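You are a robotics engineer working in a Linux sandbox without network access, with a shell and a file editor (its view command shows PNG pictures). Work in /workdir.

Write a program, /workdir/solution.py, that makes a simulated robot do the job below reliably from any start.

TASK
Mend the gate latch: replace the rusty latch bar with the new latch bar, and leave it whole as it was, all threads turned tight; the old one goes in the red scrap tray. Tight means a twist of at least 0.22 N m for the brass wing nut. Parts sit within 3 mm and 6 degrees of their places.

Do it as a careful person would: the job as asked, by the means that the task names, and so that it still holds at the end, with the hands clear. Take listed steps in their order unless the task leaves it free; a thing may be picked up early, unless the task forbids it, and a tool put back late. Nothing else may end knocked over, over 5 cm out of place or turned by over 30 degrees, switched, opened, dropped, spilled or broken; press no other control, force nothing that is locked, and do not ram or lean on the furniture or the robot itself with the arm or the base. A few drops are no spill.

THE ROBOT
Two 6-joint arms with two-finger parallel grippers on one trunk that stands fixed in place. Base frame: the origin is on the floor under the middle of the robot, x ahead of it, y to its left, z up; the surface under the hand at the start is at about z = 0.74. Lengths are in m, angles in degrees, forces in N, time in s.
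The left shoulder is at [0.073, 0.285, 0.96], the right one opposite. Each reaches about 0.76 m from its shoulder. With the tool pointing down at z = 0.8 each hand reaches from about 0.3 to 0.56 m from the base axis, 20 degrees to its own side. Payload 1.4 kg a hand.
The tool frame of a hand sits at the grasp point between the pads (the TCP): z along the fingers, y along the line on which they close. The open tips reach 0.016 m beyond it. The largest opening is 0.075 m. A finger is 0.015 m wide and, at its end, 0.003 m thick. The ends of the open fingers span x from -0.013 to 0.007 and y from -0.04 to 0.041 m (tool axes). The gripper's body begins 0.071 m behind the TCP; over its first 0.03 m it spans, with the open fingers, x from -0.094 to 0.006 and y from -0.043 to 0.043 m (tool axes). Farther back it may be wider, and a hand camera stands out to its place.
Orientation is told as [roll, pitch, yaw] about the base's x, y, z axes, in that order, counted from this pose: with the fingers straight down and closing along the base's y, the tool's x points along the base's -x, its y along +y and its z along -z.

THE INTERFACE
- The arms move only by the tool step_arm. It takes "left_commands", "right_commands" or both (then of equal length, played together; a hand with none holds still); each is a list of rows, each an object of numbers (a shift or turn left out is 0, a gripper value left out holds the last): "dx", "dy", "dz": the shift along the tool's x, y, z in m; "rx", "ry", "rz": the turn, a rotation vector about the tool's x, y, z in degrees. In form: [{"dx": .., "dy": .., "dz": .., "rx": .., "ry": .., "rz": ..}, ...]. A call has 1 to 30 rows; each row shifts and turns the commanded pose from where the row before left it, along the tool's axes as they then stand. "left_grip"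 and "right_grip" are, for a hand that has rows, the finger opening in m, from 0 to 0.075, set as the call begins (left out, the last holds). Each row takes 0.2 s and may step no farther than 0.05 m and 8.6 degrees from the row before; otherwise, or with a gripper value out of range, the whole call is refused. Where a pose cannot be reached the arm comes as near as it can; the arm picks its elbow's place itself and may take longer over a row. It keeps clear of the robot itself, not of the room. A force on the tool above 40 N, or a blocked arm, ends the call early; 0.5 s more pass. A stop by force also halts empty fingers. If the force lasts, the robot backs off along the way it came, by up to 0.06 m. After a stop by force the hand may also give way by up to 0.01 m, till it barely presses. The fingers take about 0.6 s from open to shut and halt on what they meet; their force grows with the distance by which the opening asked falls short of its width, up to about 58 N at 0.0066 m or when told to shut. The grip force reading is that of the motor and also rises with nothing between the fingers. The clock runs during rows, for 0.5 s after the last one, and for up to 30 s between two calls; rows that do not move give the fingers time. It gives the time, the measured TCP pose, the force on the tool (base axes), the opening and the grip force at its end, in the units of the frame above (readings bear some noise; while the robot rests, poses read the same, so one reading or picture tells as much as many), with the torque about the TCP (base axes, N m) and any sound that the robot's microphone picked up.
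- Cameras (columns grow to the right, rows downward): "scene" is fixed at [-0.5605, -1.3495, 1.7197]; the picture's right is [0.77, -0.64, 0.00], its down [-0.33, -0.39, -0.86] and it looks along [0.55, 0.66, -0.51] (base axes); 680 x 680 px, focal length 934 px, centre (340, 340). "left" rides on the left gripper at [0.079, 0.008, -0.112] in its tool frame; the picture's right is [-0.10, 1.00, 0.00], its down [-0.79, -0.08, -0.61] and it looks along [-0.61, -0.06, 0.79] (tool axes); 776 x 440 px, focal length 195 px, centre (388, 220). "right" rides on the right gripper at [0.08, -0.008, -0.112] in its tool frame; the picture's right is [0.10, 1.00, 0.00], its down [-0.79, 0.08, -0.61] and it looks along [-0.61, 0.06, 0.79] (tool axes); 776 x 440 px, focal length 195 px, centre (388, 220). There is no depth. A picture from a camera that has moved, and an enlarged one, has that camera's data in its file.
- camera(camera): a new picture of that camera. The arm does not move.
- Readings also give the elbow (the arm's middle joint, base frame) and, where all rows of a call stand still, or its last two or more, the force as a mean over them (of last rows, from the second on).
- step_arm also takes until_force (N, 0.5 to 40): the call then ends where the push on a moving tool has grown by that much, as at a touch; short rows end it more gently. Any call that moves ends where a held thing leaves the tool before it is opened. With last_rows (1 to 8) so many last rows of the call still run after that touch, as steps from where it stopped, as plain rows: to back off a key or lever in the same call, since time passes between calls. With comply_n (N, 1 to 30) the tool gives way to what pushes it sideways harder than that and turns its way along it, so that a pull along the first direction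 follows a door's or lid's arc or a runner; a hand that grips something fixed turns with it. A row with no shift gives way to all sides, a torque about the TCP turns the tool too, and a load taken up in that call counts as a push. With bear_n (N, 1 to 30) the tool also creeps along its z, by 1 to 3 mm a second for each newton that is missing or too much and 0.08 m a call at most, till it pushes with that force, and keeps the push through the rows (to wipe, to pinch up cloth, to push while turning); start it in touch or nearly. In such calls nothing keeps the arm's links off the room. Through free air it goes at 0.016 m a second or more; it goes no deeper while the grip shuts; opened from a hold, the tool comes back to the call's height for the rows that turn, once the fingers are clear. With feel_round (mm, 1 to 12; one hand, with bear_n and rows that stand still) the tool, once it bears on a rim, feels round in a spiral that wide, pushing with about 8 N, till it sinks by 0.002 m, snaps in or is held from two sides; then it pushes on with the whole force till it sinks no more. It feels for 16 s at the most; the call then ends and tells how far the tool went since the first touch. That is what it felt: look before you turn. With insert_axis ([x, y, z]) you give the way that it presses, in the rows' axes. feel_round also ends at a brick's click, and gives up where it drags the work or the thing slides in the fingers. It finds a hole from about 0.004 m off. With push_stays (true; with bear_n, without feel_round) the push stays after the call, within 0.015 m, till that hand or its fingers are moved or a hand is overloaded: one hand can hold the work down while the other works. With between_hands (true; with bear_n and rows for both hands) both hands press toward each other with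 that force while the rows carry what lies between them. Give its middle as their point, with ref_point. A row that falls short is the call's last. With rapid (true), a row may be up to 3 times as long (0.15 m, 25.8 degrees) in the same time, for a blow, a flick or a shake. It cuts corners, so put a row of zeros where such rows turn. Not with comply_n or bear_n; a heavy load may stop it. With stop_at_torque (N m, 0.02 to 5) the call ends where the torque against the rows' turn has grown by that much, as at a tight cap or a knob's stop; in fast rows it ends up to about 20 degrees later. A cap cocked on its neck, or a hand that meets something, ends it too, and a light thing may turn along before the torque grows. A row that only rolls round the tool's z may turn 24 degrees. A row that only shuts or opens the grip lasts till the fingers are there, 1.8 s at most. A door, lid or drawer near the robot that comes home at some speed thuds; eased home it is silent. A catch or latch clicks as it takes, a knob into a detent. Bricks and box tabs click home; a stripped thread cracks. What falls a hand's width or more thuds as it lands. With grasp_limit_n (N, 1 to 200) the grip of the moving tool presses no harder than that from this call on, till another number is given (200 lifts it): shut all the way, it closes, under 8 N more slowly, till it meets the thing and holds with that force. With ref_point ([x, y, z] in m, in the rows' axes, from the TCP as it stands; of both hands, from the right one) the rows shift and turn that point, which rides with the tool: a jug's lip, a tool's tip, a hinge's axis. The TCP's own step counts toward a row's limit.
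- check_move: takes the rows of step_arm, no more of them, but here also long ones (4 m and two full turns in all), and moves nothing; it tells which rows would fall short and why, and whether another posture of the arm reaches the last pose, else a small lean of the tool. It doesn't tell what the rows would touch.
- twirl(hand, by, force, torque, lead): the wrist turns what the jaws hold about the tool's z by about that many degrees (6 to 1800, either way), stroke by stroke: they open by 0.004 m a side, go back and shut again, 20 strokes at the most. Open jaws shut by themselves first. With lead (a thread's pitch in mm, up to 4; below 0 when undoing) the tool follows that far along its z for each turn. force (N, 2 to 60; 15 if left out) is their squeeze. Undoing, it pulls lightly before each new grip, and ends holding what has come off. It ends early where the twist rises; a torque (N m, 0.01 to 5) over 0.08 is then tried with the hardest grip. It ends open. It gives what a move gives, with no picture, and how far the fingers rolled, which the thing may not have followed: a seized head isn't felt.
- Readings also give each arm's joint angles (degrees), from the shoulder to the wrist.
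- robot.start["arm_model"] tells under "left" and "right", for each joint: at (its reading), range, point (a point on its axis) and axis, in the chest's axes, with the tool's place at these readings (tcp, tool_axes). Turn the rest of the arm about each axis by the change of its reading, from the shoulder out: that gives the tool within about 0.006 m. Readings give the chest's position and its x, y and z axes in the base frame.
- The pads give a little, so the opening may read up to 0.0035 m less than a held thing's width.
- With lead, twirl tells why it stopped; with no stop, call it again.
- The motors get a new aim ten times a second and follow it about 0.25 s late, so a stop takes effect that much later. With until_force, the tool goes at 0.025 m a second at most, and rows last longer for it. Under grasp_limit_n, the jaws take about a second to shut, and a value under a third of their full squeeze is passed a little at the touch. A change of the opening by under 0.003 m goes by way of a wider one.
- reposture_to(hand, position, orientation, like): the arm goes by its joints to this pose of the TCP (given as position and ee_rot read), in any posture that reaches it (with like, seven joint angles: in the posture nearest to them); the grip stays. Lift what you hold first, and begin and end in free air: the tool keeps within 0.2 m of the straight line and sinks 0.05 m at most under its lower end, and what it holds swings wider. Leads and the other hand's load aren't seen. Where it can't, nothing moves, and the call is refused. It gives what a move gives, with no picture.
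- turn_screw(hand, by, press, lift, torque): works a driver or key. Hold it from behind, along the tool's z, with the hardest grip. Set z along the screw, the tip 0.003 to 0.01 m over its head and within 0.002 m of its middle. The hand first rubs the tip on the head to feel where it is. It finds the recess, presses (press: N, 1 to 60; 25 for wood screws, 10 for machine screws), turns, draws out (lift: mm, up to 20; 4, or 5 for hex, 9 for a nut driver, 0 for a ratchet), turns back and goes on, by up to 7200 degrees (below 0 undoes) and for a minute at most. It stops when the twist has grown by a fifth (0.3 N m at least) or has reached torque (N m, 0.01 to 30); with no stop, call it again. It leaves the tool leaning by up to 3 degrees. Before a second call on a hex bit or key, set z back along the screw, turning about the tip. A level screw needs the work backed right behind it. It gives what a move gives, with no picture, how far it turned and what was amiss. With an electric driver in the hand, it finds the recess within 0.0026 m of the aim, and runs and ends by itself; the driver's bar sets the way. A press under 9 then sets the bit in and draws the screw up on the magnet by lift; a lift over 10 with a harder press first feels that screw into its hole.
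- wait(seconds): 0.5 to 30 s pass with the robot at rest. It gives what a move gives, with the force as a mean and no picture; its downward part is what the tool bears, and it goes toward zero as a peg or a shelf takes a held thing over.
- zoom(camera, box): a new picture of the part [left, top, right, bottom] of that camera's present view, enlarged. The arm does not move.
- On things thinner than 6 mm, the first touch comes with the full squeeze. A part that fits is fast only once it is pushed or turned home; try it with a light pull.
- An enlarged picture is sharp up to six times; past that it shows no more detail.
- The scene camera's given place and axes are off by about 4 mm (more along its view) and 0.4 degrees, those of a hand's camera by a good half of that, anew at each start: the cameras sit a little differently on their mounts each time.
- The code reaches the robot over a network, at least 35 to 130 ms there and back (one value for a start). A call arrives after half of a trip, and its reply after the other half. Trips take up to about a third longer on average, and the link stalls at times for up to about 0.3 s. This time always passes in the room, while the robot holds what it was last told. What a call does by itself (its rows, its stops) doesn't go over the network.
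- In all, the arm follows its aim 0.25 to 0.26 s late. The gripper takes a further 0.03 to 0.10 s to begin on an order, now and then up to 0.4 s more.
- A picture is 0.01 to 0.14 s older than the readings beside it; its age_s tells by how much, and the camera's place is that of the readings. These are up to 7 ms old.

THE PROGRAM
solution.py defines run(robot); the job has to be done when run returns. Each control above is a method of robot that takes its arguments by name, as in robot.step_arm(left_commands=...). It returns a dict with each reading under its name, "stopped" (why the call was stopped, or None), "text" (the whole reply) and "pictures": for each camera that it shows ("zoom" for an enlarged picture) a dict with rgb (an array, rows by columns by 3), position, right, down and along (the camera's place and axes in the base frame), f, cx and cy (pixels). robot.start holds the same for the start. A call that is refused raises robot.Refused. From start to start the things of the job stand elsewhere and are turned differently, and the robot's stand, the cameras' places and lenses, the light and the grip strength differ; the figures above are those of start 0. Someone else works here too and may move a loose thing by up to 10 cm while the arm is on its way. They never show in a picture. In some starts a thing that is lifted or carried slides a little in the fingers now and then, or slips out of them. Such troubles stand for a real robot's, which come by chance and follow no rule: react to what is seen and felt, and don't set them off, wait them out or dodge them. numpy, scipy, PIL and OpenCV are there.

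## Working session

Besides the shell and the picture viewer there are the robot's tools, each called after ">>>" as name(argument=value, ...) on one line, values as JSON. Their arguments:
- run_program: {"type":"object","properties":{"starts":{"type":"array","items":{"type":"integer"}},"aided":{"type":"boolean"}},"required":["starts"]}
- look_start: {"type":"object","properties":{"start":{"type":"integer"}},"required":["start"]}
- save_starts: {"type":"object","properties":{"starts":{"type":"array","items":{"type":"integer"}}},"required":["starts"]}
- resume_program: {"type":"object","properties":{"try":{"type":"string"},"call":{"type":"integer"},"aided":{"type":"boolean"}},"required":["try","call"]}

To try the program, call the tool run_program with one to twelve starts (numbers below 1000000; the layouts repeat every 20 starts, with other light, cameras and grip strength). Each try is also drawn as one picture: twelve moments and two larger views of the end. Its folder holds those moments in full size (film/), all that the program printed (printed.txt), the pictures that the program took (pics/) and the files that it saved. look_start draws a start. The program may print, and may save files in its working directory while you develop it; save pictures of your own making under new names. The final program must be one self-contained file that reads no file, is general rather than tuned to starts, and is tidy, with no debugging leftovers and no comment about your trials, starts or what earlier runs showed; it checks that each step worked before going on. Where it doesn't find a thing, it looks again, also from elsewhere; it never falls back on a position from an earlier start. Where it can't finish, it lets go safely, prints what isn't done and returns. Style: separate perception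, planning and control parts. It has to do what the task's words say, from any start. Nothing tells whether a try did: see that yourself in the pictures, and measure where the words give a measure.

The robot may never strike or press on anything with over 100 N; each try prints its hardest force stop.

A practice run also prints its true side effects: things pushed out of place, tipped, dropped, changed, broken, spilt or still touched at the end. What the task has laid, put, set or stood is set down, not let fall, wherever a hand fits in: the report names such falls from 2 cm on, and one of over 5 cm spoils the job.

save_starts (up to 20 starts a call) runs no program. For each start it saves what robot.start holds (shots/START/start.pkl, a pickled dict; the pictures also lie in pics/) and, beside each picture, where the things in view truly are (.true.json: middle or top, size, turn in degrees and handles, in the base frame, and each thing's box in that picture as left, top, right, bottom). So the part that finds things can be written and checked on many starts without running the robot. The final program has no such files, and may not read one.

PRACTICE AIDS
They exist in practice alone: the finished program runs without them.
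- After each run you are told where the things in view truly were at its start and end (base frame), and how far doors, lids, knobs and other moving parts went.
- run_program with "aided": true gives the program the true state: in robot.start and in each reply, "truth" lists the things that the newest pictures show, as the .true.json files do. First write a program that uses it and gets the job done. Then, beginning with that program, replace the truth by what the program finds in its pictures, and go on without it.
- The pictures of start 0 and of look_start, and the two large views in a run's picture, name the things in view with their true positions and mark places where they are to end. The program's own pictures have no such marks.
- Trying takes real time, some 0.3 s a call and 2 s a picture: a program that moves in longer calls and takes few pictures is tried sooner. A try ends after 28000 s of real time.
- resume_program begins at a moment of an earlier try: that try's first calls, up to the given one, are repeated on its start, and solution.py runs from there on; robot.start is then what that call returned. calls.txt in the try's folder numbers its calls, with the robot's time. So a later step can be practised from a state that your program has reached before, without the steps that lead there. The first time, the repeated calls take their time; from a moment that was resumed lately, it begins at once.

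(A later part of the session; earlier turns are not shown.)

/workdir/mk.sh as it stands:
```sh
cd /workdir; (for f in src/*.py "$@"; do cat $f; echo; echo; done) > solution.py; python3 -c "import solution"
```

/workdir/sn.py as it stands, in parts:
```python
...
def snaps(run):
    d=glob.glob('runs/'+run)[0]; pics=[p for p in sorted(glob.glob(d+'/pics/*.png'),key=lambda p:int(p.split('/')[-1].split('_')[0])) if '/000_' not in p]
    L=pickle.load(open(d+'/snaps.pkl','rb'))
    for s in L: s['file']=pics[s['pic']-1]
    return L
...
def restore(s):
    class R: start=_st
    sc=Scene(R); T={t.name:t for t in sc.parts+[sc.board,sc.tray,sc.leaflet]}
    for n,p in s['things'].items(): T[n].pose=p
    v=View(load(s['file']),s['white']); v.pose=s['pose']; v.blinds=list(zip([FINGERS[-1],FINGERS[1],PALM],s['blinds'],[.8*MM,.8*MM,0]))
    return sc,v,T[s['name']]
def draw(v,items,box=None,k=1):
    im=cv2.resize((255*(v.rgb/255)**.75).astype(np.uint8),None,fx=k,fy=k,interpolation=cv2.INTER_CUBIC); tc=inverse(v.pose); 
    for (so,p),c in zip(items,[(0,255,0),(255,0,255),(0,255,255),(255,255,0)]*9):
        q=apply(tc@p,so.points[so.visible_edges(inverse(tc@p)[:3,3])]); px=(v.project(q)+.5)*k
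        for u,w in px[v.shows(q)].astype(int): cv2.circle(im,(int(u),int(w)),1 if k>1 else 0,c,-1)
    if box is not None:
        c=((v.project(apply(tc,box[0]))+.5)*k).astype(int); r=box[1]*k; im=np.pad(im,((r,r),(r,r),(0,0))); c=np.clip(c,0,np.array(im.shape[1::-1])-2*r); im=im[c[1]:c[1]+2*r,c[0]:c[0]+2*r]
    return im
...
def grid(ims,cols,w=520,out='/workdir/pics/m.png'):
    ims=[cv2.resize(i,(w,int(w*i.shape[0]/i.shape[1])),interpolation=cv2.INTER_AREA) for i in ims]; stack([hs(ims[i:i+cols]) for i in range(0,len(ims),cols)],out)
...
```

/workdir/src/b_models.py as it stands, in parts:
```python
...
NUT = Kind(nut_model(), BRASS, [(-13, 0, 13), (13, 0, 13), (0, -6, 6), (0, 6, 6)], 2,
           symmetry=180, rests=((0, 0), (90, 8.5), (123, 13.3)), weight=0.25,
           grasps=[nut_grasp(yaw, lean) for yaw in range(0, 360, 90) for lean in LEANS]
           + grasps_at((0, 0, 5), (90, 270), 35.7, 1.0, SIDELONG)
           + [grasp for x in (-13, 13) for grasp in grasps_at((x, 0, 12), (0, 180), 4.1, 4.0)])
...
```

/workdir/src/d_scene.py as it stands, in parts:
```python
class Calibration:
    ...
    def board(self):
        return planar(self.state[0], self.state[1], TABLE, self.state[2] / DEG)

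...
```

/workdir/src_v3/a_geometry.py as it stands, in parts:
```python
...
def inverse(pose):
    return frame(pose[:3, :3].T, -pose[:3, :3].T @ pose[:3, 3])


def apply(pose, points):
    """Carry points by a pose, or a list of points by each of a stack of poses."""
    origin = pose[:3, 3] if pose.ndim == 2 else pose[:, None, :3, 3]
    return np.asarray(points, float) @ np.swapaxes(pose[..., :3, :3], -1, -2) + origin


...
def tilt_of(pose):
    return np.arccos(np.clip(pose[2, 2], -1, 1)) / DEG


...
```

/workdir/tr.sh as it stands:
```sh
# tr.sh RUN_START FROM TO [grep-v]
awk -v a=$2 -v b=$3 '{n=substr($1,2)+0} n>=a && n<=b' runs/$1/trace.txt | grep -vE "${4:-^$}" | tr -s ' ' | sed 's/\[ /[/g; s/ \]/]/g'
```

```bash
cd /workdir && cat src/c_fit.py src/e_scene.py
```

```text
# ======================================================================================
# Perception
# ======================================================================================


class View:
    """One picture. Its methods take points and poses in the camera's own frame."""

    DIRECTIONS = 8

    def __init__(self, picture, white=None):
        self.rgb = np.asarray(picture["rgb"], np.float32)
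        self.focal = picture["f"]
        self.centre = np.array([picture["cx"], picture["cy"]]) - 0.5
        axes = np.column_stack([picture[key] for key in ("right", "down", "along")])
        self.read_pose = frame(orthonormal(axes), picture["position"])
        self.pose = self.read_pose
        self.blinds = []
        self.white = self._bright_colour() if white is None else white
        self._blurred = {}

    def _bright_colour(self):
        brightness = self.rgb.mean(axis=2)
        low, high = np.percentile(brightness, (85, 97))
        return np.median(self.rgb[(brightness >= low) & (brightness <= high)], axis=0)

    def project(self, points):
        return self.focal * points[..., :2] / np.maximum(points[..., 2:], 1e-3) + self.centre

    def inside(self, pixels, border=3):
        size = np.array(self.rgb.shape[1::-1]) - 1
        return np.all((pixels >= border) & (pixels <= size - border), axis=-1)

    def shows(self, points, others=()):
        """Which points are in the picture and hidden neither by the hand nor by others."""
        seen = self.inside(self.project(points)) & (points[:, 2] > 0.02)
        bodies = self.blinds + [(solid, pose, 0.6 * MM) for solid, pose in others]
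        for solid, pose, margin in bodies:
            back = inverse(pose)
            seen[seen] = ~solid.hides(back[:3, 3], apply(back, points[seen]), margin)
        return seen

    def features(self, blur):
        """The blurred picture as brightness and two colour differences."""
        level = max(0, round(2 * np.log2(blur / 0.7)))
        if level not in self._blurred:
            smooth = cv2.GaussianBlur(self.rgb, (0, 0), 0.7 * 2 ** (level / 2))
            mix = np.array([[0.33, 0.34, 0.33], [1.0, -1.0, 0.0], [0.5, 0.5, -1.0]], np.float32)
            self._blurred[level] = smooth @ mix.T
        return self._blurred[level]

    def paint_map(self, paint):
        """For each pixel, from 0 to 1, how well it matches a colour."""
        logs = np.log((cv2.GaussianBlur(self.rgb, (0, 0), 1.2) + 8) / (self.white + 8))
        colour = np.dstack([-np.diff(logs, axis=2), logs.mean(axis=2)])
        excesses = [(colour - np.clip(colour, *np.transpose(ranges))) / (0.03, 0.025, 0.2)
                    for ranges in paint]
        return np.max([0.55 ** rank * np.exp(-np.sum(excess ** 2, axis=2))
                       for rank, excess in enumerate(excesses)], axis=0)

    def edge_maps(self, tolerance):
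        """For each direction and pixel, how plain an edge runs across it within tolerance."""
        features = self.features(1.0)
        by_row, by_column = np.gradient(features, axis=(0, 1)) / (features[..., :1] + 60)
        angles = np.arange(self.DIRECTIONS) * np.pi / self.DIRECTIONS
        across = np.array([np.linalg.norm(by_column * float(np.cos(a)) + by_row * float(np.sin(a)),
                                          axis=2) for a in angles])
        plain = np.clip((across - 2 * np.roll(across, len(angles) // 2, axis=0)) / 0.04 - 0.4, 0, 1)
        disc = cv2.getStructuringElement(cv2.MORPH_ELLIPSE, (2 * int(tolerance) + 1,) * 2)
        return np.array([cv2.GaussianBlur(cv2.dilate(layer, disc), (0, 0), 0.5 * tolerance)
                         for layer in plain])

    def blind_map(self, others):
        """The pixels on the picture's border, behind the hand or on other bodies."""
        height, width = self.rgb.shape[:2]
        pixels = np.dstack(np.meshgrid(np.arange(2, width, 4), np.arange(2, height, 4)))
        rays = np.dstack([(pixels - self.centre) / self.focal, np.ones(pixels.shape[:2])])
        blind = ~self.shows(rays.reshape(-1, 3), others).reshape(rays.shape[:2])
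        return blind.repeat(4, axis=0).repeat(4, axis=1)[:height, :width]

    def cells(self, points):
        """Row and column of the pixels nearest to some points."""
        last = np.array(self.rgb.shape[1::-1]) - 1
        pixels = np.clip(self.project(points) + 0.5, 0, last).astype(int)
        return pixels[..., 1], pixels[..., 0]


def sample(image, pixels):
    pixels = pixels.astype(np.float32)
    return cv2.remap(image, pixels[..., 0], pixels[..., 1], cv2.INTER_LINEAR,
                     borderMode=cv2.BORDER_REPLICATE)


class EdgeMatches:
    """A solid's visible edge points in a view, each with the picture's edges near it."""

    CHOICES = 4

    def __init__(self, view, solid, pose, others, reach):
        self.view = view
        index = solid.visible_edges(inverse(pose)[:3, 3])
        self.index = index[view.shows(apply(pose, solid.points[index]), others)]
        self.points = solid.points[self.index]
        if len(self.points) < 8:
            self.points = self.points[:0]
            return
        seen = apply(pose, self.points)
        self.pixels = view.project(seen)
        ahead = apply(pose, self.points + 0.1 * MM * solid.tangents[self.index])
        along = unit(view.project(ahead) - self.pixels)
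        self.normals = np.c_[-along[:, 1], along[:, 0]]
        self.scale = view.focal / seen[:, 2]
        self.step = np.maximum(0.5, reach * self.scale / 12)
        self.offsets, self.strength = self._scan(along)

    def _scan(self, along):
        ticks = np.arange(-14, 15) * self.step[:, None]
        line = self.pixels[:, None] + ticks[..., None] * self.normals[:, None]
        aside = np.maximum(1.5, self.step)[:, None, None]
        blur = 0.6 * np.median(self.step)
        image = self.view.features(blur)
        before, middle, after = (sample(image, line + side * aside * along[:, None])
                                 for side in (-1, 0, 1))
        profile = (before + middle + after) / 3
        across = np.linalg.norm(profile[:, 2:] - profile[:, :-2], axis=2) / self.step[:, None]
        lengthwise = np.linalg.norm((after - before) / aside, axis=2)[:, 1:-1]
        left, peak, right = across[:, :-2], across[:, 1:-1], across[:, 2:]
        is_edge = (peak > left) & (peak >= right) & (peak > 1.8 * lengthwise[:, 1:-1])
        contrast = is_edge * peak * max(1.0, blur) / (profile[:, 2:-2, 0] + 60)
        fine = 0.5 * (left - right) / np.minimum(left - 2 * peak + right, -1e-9)
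        places = ticks[:, 2:-2] + np.clip(fine, -1, 1) * self.step[:, None]
        best = np.argsort(-contrast, axis=1)[:, :self.CHOICES]
        contrast = np.take_along_axis(contrast, best, axis=1)
        strength = contrast ** 3 / (contrast ** 3 + 0.04 ** 3)
        strength *= np.sqrt(contrast / (contrast[:, :1] + 1e-9))
        return np.take_along_axis(places, best, axis=1), strength

    def linearise(self, pose, tolerance):
        """Gaps in metres to the likeliest edges, their weights, and their slopes by the pose."""
        seen = apply(pose, self.points)
        moved = np.sum((self.view.project(seen) - self.pixels) * self.normals, axis=1)
        gaps = self.offsets - moved[:, None]
        width = np.maximum(tolerance * self.scale, 0.7)[:, None]
        likely = self.strength * np.exp(-0.5 * (gaps / width) ** 2)
        choice = np.arange(len(gaps)), likely.argmax(axis=1)
        deeper = -np.sum(self.normals * seen[:, :2], axis=1) / seen[:, 2]
        slope = np.c_[self.normals, deeper] @ pose[:3, :3]
        return gaps[choice] / self.scale, likely[choice], np.c_[slope, np.cross(self.points, slope)]


@dataclass
class Fit:
    """A measured pose, the share of count edge points that were found, and its certainty."""

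    pose: np.ndarray
    support: float = 0.0
    count: int = 0
    information: np.ndarray = None
    paint: float = 0.0


def fit_from(pose, view, solid, guess, sigma, reach, others):
    """Lay a solid's edges on those of the picture, seeking up to reach from the given pose."""
    prior = np.diag(sigma ** -2.0)
    stages = max(2, int(np.ceil(np.log2(reach / MM))) + 1)
    for span in np.geomspace(reach, 1.2 * MM, stages):
        matches = EdgeMatches(view, solid, pose, others, span)
        count = len(matches.points)
        if not count:
            return Fit(pose)
        noise = np.hypot(0.1 * MM, 0.3 / matches.scale) * np.sqrt(1 + count / 30)
        for tolerance in span * np.array([0.6, 0.5, 0.4, 0.3, 0.25, 0.25]):
            gaps, weights, slopes = matches.linearise(pose, tolerance)
            weighted = slopes.T * weights / noise ** 2
            information = weighted @ slopes
            pull = weighted @ gaps + prior @ to_vector(inverse(pose) @ guess)
            pose = pose @ from_vector(np.linalg.solve(information + prior, pull))
    return Fit(pose, float(np.mean(np.minimum(1.0, 2 * weights))), count, information)


def fit_solid(view, solid, guess, sigma, reach, others=(), tries=1, enough=0.93):
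    """The best of some fits; guess and sigma tell what is known of the pose beforehand."""
    best = Fit(guess)
    for scatter in np.r_[np.zeros((1, 6)), np.random.default_rng(0).normal(size=(tries - 1, 6))]:
        start = guess @ from_vector(0.7 * scatter * sigma)
        fit = fit_from(start, view, solid, guess, sigma, reach, others)
        best = max(best, fit, key=lambda f: f.support)
        if best.support >= enough:
            break
    return fit_from(best.pose, view, solid, guess, sigma, 1.6 * MM, others)


def paint_share(view, kind, pose, others=()):
    """How much of what is seen of a thing has the colour that it should have."""
    spots = apply(pose, np.array(kind.spots) * MM)
    spots = spots[view.shows(spots, others)]
    return view.paint_map(kind.paint)[view.cells(spots)].mean() if len(spots) else 0.0


def search(view, kind, places, count, known=()):
    """The poses, in the base frame and at one of the places each, that look most like a kind."""
    solid, step, to_camera = kind.solid, kind.coarseness * MM, inverse(view.pose)
    places = places[view.inside(view.project(apply(to_camera, places)), -60)]
    if not len(places):
        return []
    origins, middle = apply(to_camera, places), places.mean(axis=0)
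    edges = view.edge_maps(max(1.0, 0.7 * step * view.focal / np.median(origins[:, 2])))
    paint, blind = view.paint_map(kind.paint), view.blind_map([(SHELF, to_camera), *known])
    paint = np.array([paint, 1 - paint])
    paint[:, blind], edges[:, blind] = 0.35, 0.35
    outside = np.repeat([0, 1], [len(kind.spots), len(kind.beside)])
    centre = solid.middle * (1, 1, 0)
    swing = 1.3 * step / np.linalg.norm((solid.points - centre)[:, :2], axis=1).max() / DEG
    found = []
    for roll, height in kind.rests:
        for yaw in np.arange(*(kind.yaws or (0, 360 if roll else kind.symmetry)), swing):
            lying = planar(0, 0, height * MM, yaw) @ turn(x=roll) @ shift(*-centre)
            seen = frame(to_camera[:3, :3], 0.0) @ lying
            spots = apply(seen, np.array([*kind.spots, *kind.beside]) * MM)
            colour = paint[(outside,) + view.cells(origins[:, None] + spots)]
            if kind.beside:
                colour = np.minimum(*np.split(colour, 2, axis=1))
            colour = colour.mean(axis=1)
            likely = np.argsort(-colour)[:max(100, min(1500, np.sum(colour > 0.6)))]
            likely = likely[colour[likely] > 0.38]
            index = solid.visible_edges(apply(inverse(lying), view.pose[:3, 3] - middle))
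            if not len(likely) or not len(index):
                continue
            index = index[::len(index) // 60 + 1]
            points = origins[likely, None] + apply(seen, solid.points[index])
            normals = np.cross(points, apply(frame(seen[:3, :3], 0.0), solid.tangents[index]))
            direction = np.arctan2(normals[..., 1], normals[..., 0]) * len(edges) / np.pi
            layer = np.round(direction).astype(int) % len(edges)
            score = (edges[(layer,) + view.cells(points)].mean(axis=1)
                     + (2.0 if kind.beside else 0.5) * colour[likely])
            found += [(score[best], places[likely[best]], lying) for best in np.argsort(-score)[:8]]
    poses = []
    for _, place, lying in sorted(found, key=lambda entry: -entry[0]):
        pose = shift(*place) @ lying
        if all(apart(pose, other, solid.extremes) > 3 * step for other in poses):
            poses.append(pose)
        if len(poses) == count:
            break
    return poses
class Scene:
    """Where everything is, in the base frame, as the hand cameras have last seen it."""

    ROUND_THE_FINGERS = [208, 50, 568, 254]
    LIKELY = 0.7
    SURE = 0.83

    def __init__(self, robot):
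        self.robot, self.calibration = robot, Calibration()
        self.white = {side: View(robot.start["pictures"][side]).white for side in Calibration.SIDES}
        pivot = np.array(STUDS["pivot"]) * MM
        self.board = Thing("latch board", BOARD)
        self.tray = Thing("scrap tray", TRAY)
        self.leaflet = Thing("leaflet", LEAFLET)
        self.rusty_bar = Thing("rusty bar", RUSTY_BAR, shift(*pivot, 37 * MM))
        self.new_bar = Thing("new bar", NEW_BAR, shift(*pivot, 37 * MM))
        self.rosette = Thing("rosette", ROSETTE, shift(*pivot, 45 * MM))
        self.strap = Thing("strap", STRAP, shift(55 * MM, 0, 46 * MM))
        self.nuts = [Thing(f"{name} wing nut", NUT,
                           shift(x * MM, y * MM, (53 if name == "pivot" else 54) * MM))
                     for name, (x, y) in STUDS.items()]
        self.parts = [self.rusty_bar, self.new_bar, self.rosette, self.strap] + self.nuts
        self._leaflet_views, self._leaflet_places = [], []

    def bodies(self, but=None, base=np.eye(4)):
        """Solid and pose of the board, the tray, the parts and the robot's shelf."""
        return [(TRAY_WALLS if thing is self.tray else thing.kind.solid, base @ thing.pose)
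                for thing in [self.board, self.tray] + self.parts
                if thing is not but and thing.pose is not None] + [(SHELF, base)]

    def clearance(self, part, pose):
        """How far a part at a pose would be from the nearest other body."""
        points = apply(pose, part.kind.solid.points)
        return min(solid.distance(apply(inverse(where), points)).min()
                   for solid, where in self.bodies(part))

    def ground(self, points):
        """The height of the table, or of the board or the tray's floor on it, under points."""
        heights = np.full(len(points), TABLE)
        for thing, height in ((self.tray, TRAY_FLOOR), (self.board, WOOD)):
            if thing.pose is not None:
                local = np.abs(apply(inverse(thing.pose), points))
                heights[np.all((local < thing.kind.solid.high)[:, :2], axis=1)] = TABLE + height
        return heights

    def seat(self, part):
        return self.board.pose @ part.seat

    def from_seat(self, part):
        return inverse(self.seat(part)) @ part.pose

    def on_stud(self, part):
        """Whether a part's holes are round their studs."""
        studs = np.array(part.kind.holes) * MM
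        holes = apply(self.from_seat(part), studs)
        gaps = np.linalg.norm((holes[:, None] - studs)[..., :2], axis=2).min(axis=1)
        return (gaps.max() < 3 * MM and tilt_of(part.pose) < 20
                and holes[:, 2].max() + part.seat[2, 3] < STUD_TOP - 0.4 * MM)

    def seated(self, part):
        """Whether a part is down in its place, and turned as it should be."""
        seen = self.from_seat(part)
        askew = 0.0 if part.kind is NUT else wrap(yaw_of(seen), part.kind.symmetry)
        return (self.on_stud(part) and abs(askew) < 4 and tilt_of(seen) < 4
                and apart(seen, np.eye(4), [part.kind.solid.middle]) < 2.2 * MM)

    def nuts_on(self, part):
        """The nuts that are on the studs which go through a part."""
        nuts = self.nuts[1:] if part is self.strap else self.nuts[:1]
        return [nut for nut in nuts if self.on_stud(nut)]

    def in_tray(self, part):
        corners = apply(inverse(self.tray.pose) @ part.pose, part.kind.solid.extremes)
        return bool(np.all(np.abs(corners) < TRAY.solid.high + (2 * MM, 2 * MM, 22 * MM)))

    def picture(self, arm, wide=False):
        """A new view that knows its true place and what the hand hides in it."""
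        if wide:
            reply = self.robot.camera(camera=arm.side)
        else:
            reply = self.robot.zoom(camera=arm.side, box=self.ROUND_THE_FINGERS)
        view = View(reply["pictures"][arm.side if wide else "zoom"], self.white[arm.side])
        view.pose = self.calibration.camera(arm)
        tool = inverse(self.calibration.mount(arm))
        view.blinds = [(finger, tool @ shift(y=side * arm.opening / 2), 0.8 * MM)
                       for side, finger in FINGERS.items()] + [(PALM, tool, 0.0)]
        return view

    def calibrate_mount(self, arm):
        """Learn from the fingers in the picture how the camera sits on the hand."""
        view = self.picture(arm)
        view.blinds = view.blinds[-1:]
        for side, finger in FINGERS.items():
            def predict():
                return inverse(self.calibration.mount(arm)) @ shift(y=side * arm.opening / 2)

            fit = fit_solid(view, finger, predict(), spread(2.5, 2.5, 0.2, 0.2), 5 * MM, tries=8)
            if fit.support > 0.6:
                self.calibration.update(predict, fit, gate=6)

    def glimpse_board(self, view):
        """Take the likeliest rough place of the board in a wide view. Tells if there is one."""
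        below = shift(view.pose[0, 3] + 0.12, view.pose[1, 3], TABLE)
        poses = search(view, BOARD, self.places(self.board, below, 0.45), 1)
        if poses and self.board.pose is None:
            self.board.pose = poses[0]
            for part in self.parts:
                part.pose = None if part is self.new_bar else self.seat(part)
        if poses:
            self._relocate_board(poses[0])
        return bool(poses)

    def align(self, arm, view):
        """Correct the arm by the board in its view. False if the board ought to show but does not."""
        calibration = self.calibration

        def predict():
            return inverse(calibration.camera(arm)) @ calibration.board

        calibration.advance(arm)
        sigma, fit = calibration.uncertainty(predict), Fit(predict())
        if sigma[:3].max() < 5 * MM:
            fit = self._fit_board(view, fit.pose, 3 * sigma, 4 * MM, 6)
            if fit.count < (50 if fit.support >= self.LIKELY else 120):
                return True
        if fit.support < self.LIKELY:
            fit = self._seek_board(view)
        if fit.support < self.LIKELY or fit.count < 50:
            return False
        if calibration.board_is_rough or not calibration.update(predict, fit, gate=7):
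            self._relocate_board(view.pose @ fit.pose)
            if not calibration.update(predict, fit, gate=10):
                return False
        self._sight_shelf(arm, view)
        self._follow_board([self.tray, self.leaflet] + self.parts)
        view.pose = calibration.camera(arm)
        return True

    def _fit_board(self, view, guess, sigma, reach, tries):
        covers = self.bodies(self.board, guess @ inverse(self.board.pose))
        return fit_solid(view, BOARD.solid, guess, sigma, reach, covers, tries, 0.87)

    def _seek_board(self, view):
        """The best fit of the board in a view whose own place is known only roughly."""
        best = Fit(None)
        for pose in search(view, BOARD, self.places(self.board, self.board.pose, 0.15), 3):
            fit = Fit(inverse(view.pose) @ pose)
            for scale in (1.0, 0.6, 0.3):
                fit = self._fit_board(view, fit.pose, scale * spread(8, 12, 4, 2), 8 * MM, 15)
                best = max(best, fit, key=lambda each: each.support)
            if best.support > self.SURE:
                break
        return best

    def _sight_shelf(self, arm, view):
        """Tie an arm to the base frame by the edge of the shelf, if its camera looks over that."""
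        def predict():
            return inverse(self.calibration.camera(arm))

        sigma = self.calibration.uncertainty(predict)
        if view.pose[0, 3] < SHELF.high[0] and sigma[5] > 0.2 * DEG:
            fit = fit_solid(view, SHELF, predict(), spread(10, 0.1, 0.01, 3), 12 * MM, tries=8)
            if fit.support > 0.9 and fit.count > 25:
                fit.information /= 100
                self.calibration.update(predict, fit, gate=5)

    def _relocate_board(self, pose):
        """The board has been found elsewhere, with all that lies on it."""
        self.calibration.reset_board(pose)
        self._follow_board([part for part in self.parts if part.pose is not None
                            and self.ground(part.middle[None])[0] >= TABLE + WOOD])

    def _follow_board(self, things):
        """Take the board's newest estimate, and let some things keep their places beside it."""
        change = self.calibration.board @ inverse(self.board.pose)
        for thing in things:
            if thing.pose is not None:
                thing.pose = change @ thing.pose
        self.board.pose = self.calibration.board

    def places(self, thing, near, radius):
        """The places round a pose where the middle of a thing's underside might be."""
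        kind = thing.kind
        ticks = np.arange(-radius, radius, kind.coarseness * MM)
        places = np.dstack(np.meshgrid(ticks, ticks, TABLE)).reshape(-1, 3)
        places = places[np.linalg.norm(places[:, :2], axis=1) <= radius] + (*near[:2, 3], 0)
        if thing in self.parts:
            places[:, 2] = self.ground(places)
            upper = places[places[:, 2] >= TABLE + WOOD] + (0, 0, 20 * MM)
            places = np.r_[places, upper, apply(self.seat(thing), [kind.solid.middle * (1, 1, 0)])]
        return places[(places[:, 0] > 0.05) & (places[:, 0] < 0.75)]

    def _judge(self, view, thing, guess, sigma, reach, tries, least_seen):
        """A fit in the base frame, made anew from where it ends for as long as that is far off.

        It has no support if little of the thing is seen or it could not lie like that."""
        kind, to_camera = thing.kind, inverse(view.pose)
        others, guess = self.bodies(thing, to_camera), to_camera @ guess
        fit = fit_solid(view, kind.solid, guess, sigma, reach, others, tries)
        for _ in range(3):
            if fit.support < 0.5 or np.all(np.abs(to_vector(inverse(guess) @ fit.pose)) < sigma):
                break
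            guess = fit.pose if thing in self.parts else to_camera @ on_table(view.pose @ fit.pose)
            again = fit_solid(view, kind.solid, guess, sigma, reach, others, tries)
            if again.support * again.count < 0.97 * fit.support * fit.count:
                break
            fit = again
        whole = len(kind.solid.visible_edges(inverse(fit.pose)[:3, 3]))
        fit.paint = paint_share(view, kind, fit.pose, others)
        fit.pose = view.pose @ fit.pose
        if fit.count < least_seen * whole or not self._fits_in(thing, fit.pose):
            fit.support = 0.0
        return fit

    def _fits_in(self, thing, pose):
        if thing not in self.parts:
            return tilt_of(pose) < 7 and abs(pose[2, 3] - TABLE) < 0.02
        middle = apply(pose, thing.kind.solid.middle)
        twins = [other for other in self.parts if other.kind is thing.kind and other is not thing]
        return (apply(pose, thing.kind.solid.extremes)[:, 2].min() > TABLE - 12 * MM
                and self.clearance(thing, pose) > -6 * MM
                and all(np.linalg.norm(twin.middle - middle) > 13 * MM for twin in twins))

    def measure(self, view, thing, sigma=spread(3, 1.5, 1.5, 4), guesses=None, least=LIKELY):
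        """Measure a thing about where it is thought to be. Tells whether it is there."""
        fit = max((self._judge(view, thing, guess, sigma, 3.5 * MM, 8, 0.25)
                   for guess in guesses or [thing.pose]), key=lambda each: each.support)
        if fit.support >= least:
            thing.pose = fit.pose
        return fit.support >= least

    def measure_held(self, view, arm):
        """Measure the part in a hand; it may have slid, or swung about the line of the grip."""
        part, pinch = arm.held, arm.pose @ shift(z=FINGERTIP - 4 * MM)
        guesses = [pinch @ turn(y=angle) @ inverse(pinch) @ arm.pose @ arm.in_hand
                   for angle in sorted(range(-36, 37, 3), key=abs)]
        return (self.measure(view, part, spread(1.5, 1.5, 2, 2), guesses[:1])
                or self.measure(view, part, spread(3, 3, 2, 3), guesses))

    def seek(self, view, thing, near, radius, least=LIKELY):
        """Search a view for a thing within radius of a pose. Returns how well it was seen."""
        kind, step = thing.kind, thing.kind.coarseness
        sigma = spread(step + 1, 5, 7, 7) if thing in self.parts else spread(step, 4, 0.7, 3)
        known = [(kind.solid, inverse(view.pose) @ twin.pose) for twin in self.parts
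                 if twin.kind is kind and twin is not thing]
        fits = [self._judge(view, thing, pose, sigma, 1.5 * step * MM, 6, kind.least_seen)
                for pose in search(view, kind, self.places(thing, near, radius), 8, known)]
        fits = [fit for fit in fits if fit.support >= least and fit.paint > 0.2]
        if not fits:
            return 0.0
        best = max(fits, key=lambda fit: fit.support + 0.2 * fit.paint)
        if thing.pose is not None and tilt_of(best.pose) < 45:
            change = yaw_of(best.pose) - yaw_of(thing.pose)
            best.pose = best.pose @ turn(z=wrap(change, kind.symmetry) - change)
        thing.pose = best.pose
        if thing in self.parts:
            self._keep_above_seat(view, thing)
        if thing is self.tray:
            self._slide_tray(view)
        return best.support

    def sight_leaflet(self, view):
        """The hand hides much of the leaflet: take the place that suits all views so far best.

        Returns how many of the views bear that place out."""
        board, leaflet = self.board.pose, self.leaflet
        self._leaflet_views.append((view, inverse(board) @ view.pose))
        if self.seek(view, leaflet, shift(0.2) @ board, 0.2, 0.6):
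            self._leaflet_places.append(inverse(board) @ on_table(leaflet.pose))
        if not self._leaflet_places:
            return 0
        supports = np.array([[fit_solid(each, LEAFLET.solid, inverse(camera) @ place,
                                        spread(8, 3, 0.5, 2), 12 * MM, tries=6).support
                              for each, camera in self._leaflet_views]
                             for place in self._leaflet_places])
        totals = supports.sum(axis=1)
        best = np.flatnonzero(totals > totals.max() - 0.1)[-1]
        leaflet.pose = board @ self._leaflet_places[best]
        return np.sum(supports[best] > 0.8)

    def _slide_tray(self, view):
        """Edges tell the tray's ends poorly: slide it lengthwise till it covers what is red."""
        to_camera, pose = inverse(view.pose), on_table(self.tray.pose)
        covers = self.bodies(self.tray, to_camera) + [(SHELF, to_camera @ shift(8 * MM))]
        rim = np.dstack(np.meshgrid(np.arange(-200, 201), np.arange(-40, 41, 5), 29)) * MM
        points = apply(to_camera @ pose, rim.reshape(-1, 3))
        red, lit = (view.paint_map(paint)[view.cells(points)] for paint in (RED, WELL_LIT))
        votes = (red - (1 - red) * lit) * view.shows(points, covers)
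        cover = np.convolve(votes.reshape(rim.shape[:2]).mean(axis=0), np.ones(301), "valid")
        slides = np.arange(-50, 51)[cover > cover.max() - 0.5]
        self.tray.pose = pose @ shift(slides.mean() * MM)

    def _keep_above_seat(self, view, part):
        """A picture tells depth least well: a part that seems sunk into its seat is nearer."""
        sunk, sight = -self.from_seat(part)[2, 3], (view.pose - part.pose)[:3, 3]
        if sunk > 0 and apart(part.pose, self.seat(part)) < 0.01:
            part.pose = shift(*sight * sunk / sight[2]) @ part.pose
```

```bash
cd /workdir && cat sn.py dev.py; cat go.sh; ls runs/014_start2 | head -20; ls runs/014_start2/pics | wc -l
```

```text
import glob,pickle,sys,time
from solution import *
from util import load,stack,hs
np.set_printoptions(suppress=True, linewidth=200, precision=1)
def snaps(run):
    d=glob.glob('runs/'+run)[0]; pics=[p for p in sorted(glob.glob(d+'/pics/*.png'),key=lambda p:int(p.split('/')[-1].split('_')[0])) if '/000_' not in p]
    L=pickle.load(open(d+'/snaps.pkl','rb'))
    for s in L: s['file']=pics[s['pic']-1]
    return L
_st=pickle.load(open('shots/0/start.pkl','rb'))
def restore(s):
    class R: start=_st
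    sc=Scene(R); T={t.name:t for t in sc.parts+[sc.board,sc.tray,sc.leaflet]}
    for n,p in s['things'].items(): T[n].pose=p
    v=View(load(s['file']),s['white']); v.pose=s['pose']; v.blinds=list(zip([FINGERS[-1],FINGERS[1],PALM],s['blinds'],[.8*MM,.8*MM,0]))
    return sc,v,T[s['name']]
def draw(v,items,box=None,k=1):
    im=cv2.resize((255*(v.rgb/255)**.75).astype(np.uint8),None,fx=k,fy=k,interpolation=cv2.INTER_CUBIC); tc=inverse(v.pose); 
    for (so,p),c in zip(items,[(0,255,0),(255,0,255),(0,255,255),(255,255,0)]*9):
        q=apply(tc@p,so.points[so.visible_edges(inverse(tc@p)[:3,3])]); px=(v.project(q)+.5)*k
        for u,w in px[v.shows(q)].astype(int): cv2.circle(im,(int(u),int(w)),1 if k>1 else 0,c,-1)
    if box is not None:
        c=((v.project(apply(tc,box[0]))+.5)*k).astype(int); r=box[1]*k; im=np.pad(im,((r,r),(r,r),(0,0))); c=np.clip(c,0,np.array(im.shape[1::-1])-2*r); im=im[c[1]:c[1]+2*r,c[0]:c[0]+2*r]
    return im
def picat(run,n):
    d='runs/'+run; log=pickle.load(open(d+'/log.pkl','rb')); k=sum(l[0] in('zoom','camera') for l in log[:n])
    return [p for p in sorted(glob.glob(d+'/pics/*.png'),key=lambda p:int(p.split('/')[-1].split('_')[0])) if '/000_' not in p][k-1]
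def troubles(run,what=''):
    return [int(l.split()[0][1:]) for l in open(f'runs/{run}/trace.txt') if 'TROUBLE' in l and what in l]
def grid(ims,cols,w=520,out='/workdir/pics/m.png'):
    ims=[cv2.resize(i,(w,int(w*i.shape[0]/i.shape[1])),interpolation=cv2.INTER_AREA) for i in ims]; stack([hs(ims[i:i+cols]) for i in range(0,len(ims),cols)],out)
from util import truth
def trueboard(s):
    import json
    T=truth(s); c=np.array(T['latch board']['centre']); d=np.array(T['guide strap']['centre'])-T['iron rosette']['centre']
    return planar(c[0],c[1],TABLE,np.degrees(np.arctan2(d[1],d[0])))
import pickle as _pk, time as _time, traceback as _tb
np.set_printoptions(suppress=True, linewidth=170, precision=1)
U = np.array([1e3] * 3 + [1 / DEG] * 3)
_local = __import__('os').path.exists('mk.sh')
_out = open('/tmp/trace.txt' if _local else 'trace.txt', 'w')
class Spy:
    me = None
    def __init__(s, robot):
        s.r, s.start, s.Refused, s.log, s.n, s.clock, s.pics = robot, robot.start, robot.Refused, [], 0, 0, 0
        Spy.me = s; s.last = robot.start; s.notes = []; s.snaps = []
    def __getattr__(s, name):
        def call(**kw):
            o = getattr(s.r, name)(**kw); s.n += 1; s.last = o; s.pics += name in ('zoom', 'camera')
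            s.clock = o.get('clock', s.clock)
            s.log.append((name, kw, {k: v for k, v in o.items() if k != 'pictures'}))
            if name in ('step_arm', 'twirl', 'wait'):
                ex = [l for l in o['text'].split('\n') if l and not l.startswith(('left_', 'right_', 'chest', 'clock', 'left joints', 'right joints'))]
                if ex: say('!!', ex); s.notes.append(f'[{s.n}] !!' + ex[0][:50])
            return o
        return call
def say(*a):
    s = Spy.me
    print(f'[{s.n} {s.clock:.0f}s]' if s else '', *a, file=_out, flush=True)
def note(*a):
    say(*a)
    if Spy.me: Spy.me.notes.append(f'[{Spy.me.n}] ' + ' '.join(map(str, a)))
def hook(cls, name, after=None, before=None):
    f = getattr(cls, name)
    def g(*a, **k):
        if before: before(*a, **k)
        r = f(*a, **k)
        if after: after(r, *a, **k)
        return r
    setattr(cls, name, g)
TN = {'rusty bar': 'rusty latch bar', 'new bar': 'new latch bar', 'rosette': 'iron rosette', 'strap': 'guide strap', 'scrap tray': 'red scrap tray', 'leaflet': 'gate latch leaflet', 'latch board': 'latch board'}
def terr(sc, th):
    T = Spy.me.last.get('truth') if Spy.me else None
    if not T or th.pose is None: return ''
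    c = th.middle
    ts = [t for t in T if t['name'] == TN.get(th.name, 'brass wing nut') and 'centre' in t]
    if not ts: return ''
    t = min(ts, key=lambda t: np.linalg.norm(c - t['centre']))
    return f"err{(c - t['centre']) * 1e3} yaw{wrap(yaw_of(th.pose) - t.get('yaw', 0), 90):.1f} tilt{t.get('tilt')}"
def rel(sc, th):
    if th.pose is None: return None
    p = sc.from_seat(th) if th.seat is not None else th.pose
    return np.r_[p[:3, 3] * 1e3, tilt_of(p), yaw_of(p)]
_last = []
hook(Scene, '_judge', lambda r, *a, **k: _last.append((round(r.support, 2), r.count)))
def _snap(tag):
    def f(sc, view, th, *a, **k):
        s = Spy.me
        if s: s.snaps.append(dict(tag=tag, n=s.n, pic=s.pics, name=th.name, pose=view.pose, blinds=[b[1] for b in view.blinds], white=view.white, things={t.name: t.pose for t in sc.parts + [sc.board, sc.tray, sc.leaflet]}, args=a, truth=s.last.get('truth')))
    return f
def _m(tag):
    def f(r, sc, view, th, *a, **k):
        say(' ', tag, th.name, round(r, 2) if tag == 'seek' else r, sorted(_last)[::-1][:3], rel(sc, th), terr(sc, th)); _last.clear()
        if Spy.me and Spy.me.snaps: Spy.me.snaps[-1].update(ok=r, after=th.pose)
    return f
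for _n in ('measure', 'seek'): hook(Scene, _n, _m(_n), _snap(_n))
_upd = []
hook(Calibration, 'update', lambda r, c, p, fit, *a, **k: _upd.append(f'{fit.support:.2f}/{fit.count}/{r}'))
def _al(r, sc, arm, view):
    say('  align', arm.side, r, _upd, rel(sc, sc.board), terr(sc, sc.board)); _upd.clear()
hook(Scene, 'align', _al)
hook(Arm, '_send', lambda r, a, poses, grip=None, **k: say('   arm', a.side[0], len(poses), 'at', np.r_[a.pose[:3, 3] * 1e3, hand_angles(a.pose)], 'off', difference(a.pose, a.aim) * U, f'o{a.opening * 1e3:.1f}', 'F', a.force, f'T{a.torque[2]:.2f}'))
for _n in ('recover', 'start_thread', 'grab', 'put', 'thread_on', 'press_down', 'let_go', 'lift', 'bring'):
    hook(Mender, _n, before=lambda s, *a, _n=_n, **k: say('--', _n, *[getattr(x, 'name', getattr(x, 'side', '')) for x in a]))
hook(Mender, 'attempt', before=lambda s, a, t: say('==', a.__name__, t.name))
hook(Mender, 'comes_off', lambda r, *a: say('  comes_off', r))
hook(Planner, 'turning', lambda r, *a, **k: say('  turning', *((r.arm.side, r.lean, r.period, f'{r.low:.0f} {r.high:.0f} c{r.cost:.1f}') if r else [None])))
hook(Planner, 'transfer', lambda r, s, part, *a, **k: say('  transfer', *((r.arm.side, hand_angles(part.pose @ r.grasp.pose), hand_angles(r.target @ r.grasp.pose), f'c{r.cost:.1f}') if r else [None])))
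hook(Trouble, '__init__', before=lambda s, *a: say('TROUBLE', *a))
def go(m):
    m.mend()
def run(robot):
    spy = Spy(robot); t0 = _time.process_time()
    if not _local: _pk.dump(robot.start, open('start.pkl', 'wb'))
    try:
        go(Mender(spy))
    except Exception:
        print(_tb.format_exc()[-700:])
    if not _local:
        _pk.dump(spy.log, open('log.pkl', 'wb')); _pk.dump(spy.snaps, open('snaps.pkl', 'wb'))
    print(' '.join(spy.notes)[-300:]); print(f'calls {spy.n} pics {spy.pics} clock {spy.clock} cpu {_time.process_time() - t0:.0f}')
# build with extras and smoke-test that very build
cd /workdir; sh mk.sh "$@" && python3 mock.py 0 && python3 t24.py 30 010_start25 && python3 t36.py 010_start30
calls.txt
film
film.png
log.pkl
pics
printed.txt
snaps.pkl
solution.py
start.pkl
trace.txt
172
```

```bash
cd /workdir && sh tr.sh 014_start2 149 193 "arm |align" | cut -c1-230; cat > t40.py <<'E'
from sn import *
ims=[]
for run,ns in (('014_start1',[179]),('014_start2',[161,164,192]),('014_start3',[201]),('014_start7',[146]),('014_start14',[137,165,180]),('014_start5',[131,151,197])):
    L=snaps(run)
    for n in ns:
        s=[x for x in L if x['n']<=n and x['name']=='pivot wing nut' and (x.get('ok') or n in(164,192,165,180))][-1]
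        sc,v,t=restore(s); p=s['after']
        print(run,s['n'],s['tag'],s['ok'],(inverse(sc.board.pose)@p)[:3,3]*1e3,tilt_of(p),'roll',np.degrees(np.arcsin(p[2,0])), p[:3,3]*1e3)
        im=draw(v,[(NUT.solid,p)],(apply(p,NUT.solid.middle),110),3); cv2.putText(im,f'{run} {s["n"]}',(5,25),0,.8,(255,0,0),2); ims.append(im)
grid(ims,4,450)
E
python3 t40.py
```

```text
[149 242s] DROPPED pivot wing nut
[149 242s] TROUBLE drop
[149 242s] -- recover
[149 242s] -- let_go right
[152 245s] == find pivot wing nut
[154 246s] seek pivot wing nut 0.73 [(0.73, 105), (0.66, 125), (0.65, 114)] [93.7 -32.1 -18.3 92.4 -63.] err[3.2 -1.8 -1.7] yaw-3.4 tilt90
[155 246s] seek pivot wing nut 0.0 [(0.72, 107), (0.67, 115), (0.66, 107)] [93.7 -32.1 -18.3 92.4 -63.] err[3.2 -1.9 -1.7] yaw-3.4 tilt90
[157 254s] seek pivot wing nut 0.77 [(0.82, 115), (0.78, 126), (0.78, 122)] [93.3 -33. -7.2 87.8 -75.9] err[2.2 -1.5 10.2] yaw-16.3 tilt90
[158 254s] seek pivot wing nut 0.0 [(0.66, 126), (0.66, 120), (0.59, 126)] [93.3 -33. -7.2 87.8 -75.9] err[2.2 -1.5 10.2] yaw-16.3 tilt90
[160 262s] seek pivot wing nut 0.0 [(0.75, 130), (0.74, 116), (0.72, 130)] [93.3 -33. -7.2 87.8 -75.9] err[2.1 -1.4 10.2] yaw-16.3 tilt90
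[161 262s] seek pivot wing nut 0.0 [(0.56, 119), (0.53, 127), (0.5, 130)] [93.3 -33. -7.2 87.8 -75.9] err[2.1 -1.4 10.2] yaw-16.3 tilt90
[161 262s] == set_upright pivot wing nut
[161 262s] -- grab pivot wing nut 
[161 262s] transfer right [17.8 -25.6 -65.8] [0. 31. 92.6] c6.0
[164 270s] measure pivot wing nut False [(0.32, 133)] [93.3 -33. -7.2 87.8 -75.9] err[2. -1.4 10.2] yaw-16.2 tilt90
[164 270s] TROUBLE the pivot wing nut is not where it was
[164 270s] -- recover
[164 270s] -- let_go right
[167 274s] == find pivot wing nut
[169 277s] seek pivot wing nut 0.77 [(0.77, 103), (0.71, 91), (0.58, 129)] [93.1 -30.8 -22.4 89.8 -68.5] err[4.2 -1.1 -5.3] yaw-8.9 tilt90
[170 277s] seek pivot wing nut 0.0 [(0.63, 115), (0.61, 117), (0.6, 112)] [93.1 -30.8 -22.4 89.8 -68.5] err[4.2 -1.1 -5.3] yaw-8.9 tilt90
[172 285s] seek pivot wing nut 0.0 [(0.69, 126), (0.69, 116), (0.66, 109)] [93.1 -30.8 -22.4 89.8 -68.5] err[4.2 -1.1 -5.3] yaw-8.9 tilt90
[173 285s] seek pivot wing nut 0.0 [(0.66, 111), (0.65, 125), (0.65, 116)] [93.1 -30.8 -22.4 89.8 -68.5] err[4.2 -1. -5.3] yaw-8.9 tilt90
[175 294s] seek pivot wing nut 0.0 [(0.68, 129), (0.67, 107), (0.65, 106)] [93.1 -30.8 -22.4 89.8 -68.5] err[4.2 -1. -5.3] yaw-8.9 tilt90
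[176 294s] seek pivot wing nut 0.0 [(0.56, 85), (0.52, 109), (0.51, 122)] [93.1 -30.8 -22.4 89.8 -68.5] err[4.2 -1. -5.3] yaw-8.9 tilt90
[176 294s] == set_upright pivot wing nut
[176 294s] -- grab pivot wing nut 
[176 294s] transfer None
[176 294s] transfer None
[176 294s] transfer None
[176 294s] -- recover
[176 294s] -- let_go right
[179 302s] == find pivot wing nut
[181 305s] seek pivot wing nut 0.71 [(0.71, 87), (0.67, 124), (0.63, 120)] [93.3 -32.1 -18.8 90.4 -60.4] err[3. -1.2 -1.8] yaw-0.7 tilt90
[182 305s] seek pivot wing nut 0.0 [(0.66, 125), (0.62, 115), (0.61, 118)] [93.3 -32.1 -18.8 90.4 -60.4] err[3. -1.2 -1.8] yaw-0.7 tilt90
[184 312s] seek pivot wing nut 0.0 [(0.68, 116), (0.66, 118), (0.65, 130)] [93.3 -32.1 -18.8 90.4 -60.4] err[3. -1.2 -1.8] yaw-0.7 tilt90
[185 312s] seek pivot wing nut 0.0 [(0.62, 114), (0.61, 129), (0.6, 126)] [93.3 -32.1 -18.8 90.4 -60.4] err[3. -1.2 -1.8] yaw-0.7 tilt90
[187 321s] seek pivot wing nut 0.0 [(0.7, 119), (0.65, 115), (0.64, 118)] [93.3 -32.1 -18.8 90.4 -60.4] err[3. -1.2 -1.8] yaw-0.7 tilt90
[188 321s] seek pivot wing nut 0.0 [(0.59, 110), (0.59, 109), (0.55, 119)] [93.3 -32.1 -18.8 90.4 -60.4] err[3. -1.1 -1.8] yaw-0.7 tilt90
[188 321s] == set_upright pivot wing nut
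[188 321s] -- grab pivot wing nut 
[188 321s] transfer right [1.2 50.4 122.4] [-0. -25. 2.6] c12.4
[191 333s] measure pivot wing nut True [(0.7, 114)] [94. -32.3 -20.3 89.6 -60.5] err[2.5 -2. -3.2] yaw-0.9 tilt90
[192 335s] TROUBLE the pivot wing nut is not between the fingers
[192 335s] -- recover
[192 335s] -- let_go right
014_start1 178 seek 0.7960998416373142 [-52.3  34.8  32.5] 91.85487275160766 roll 18.283254128495386 [400.  -89.2 772.5]
014_start2 157 seek 0.7666257500432389 [-31.7 -33.   45.8] 87.83547466633559 roll -16.01009857256812 [ 304.8 -128.3  785.8]
014_start2 164 measure False [-31.7 -33.   45.8] 87.83547466633559 roll -16.0100985725681 [ 304.7 -128.2  785.8]
014_start2 191 measure True [-31.  -32.3  32.7] 89.63668006087146 roll -0.187096199513523 [ 305.  -128.8  772.7]
014_start3 201 seek 0.8973389594669624 [-144.9   90.8    4.2] 89.71913919207124 roll 17.310311799109382 [503.7 116.3 744.2]
014_start7 145 seek 0.7869702709255623 [-99.4  40.4  34. ] 95.28641307738818 roll -25.336485236365025 [468.1 -67.5 774. ]
014_start14 136 seek 0.7745457574148379 [-61.5 -41.9  32.5] 88.85839560471263 roll -17.50479487221472 [ 343.8 -124.7  772.5]
014_start14 164 measure True [-62.6 -41.4  29.9] 88.77161533218471 roll -12.043221239561436 [ 343.8 -123.5  769.9]
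014_start14 180 measure False [-61.7 -40.2  32.7] 80.45754179724581 roll -3.2646834991132816 [ 345.  -124.4  772.7]
014_start5 131 seek 0.843738762855065 [-89.7 -27.3  40.5] 121.72976463627764 roll 0.3998481330875483 [280.5 -64.  780.5]
014_start5 151 seek 0.848825265762923 [-73.5 -46.1  32. ] 88.64531698342354 roll -13.958501878951187 [256.  -70.2 772. ]
014_start5 197 measure True [-72.4 -44.3  35.2] 89.53084205426106 roll -15.675283417931228 [257.1 -71.9 775.2]
```

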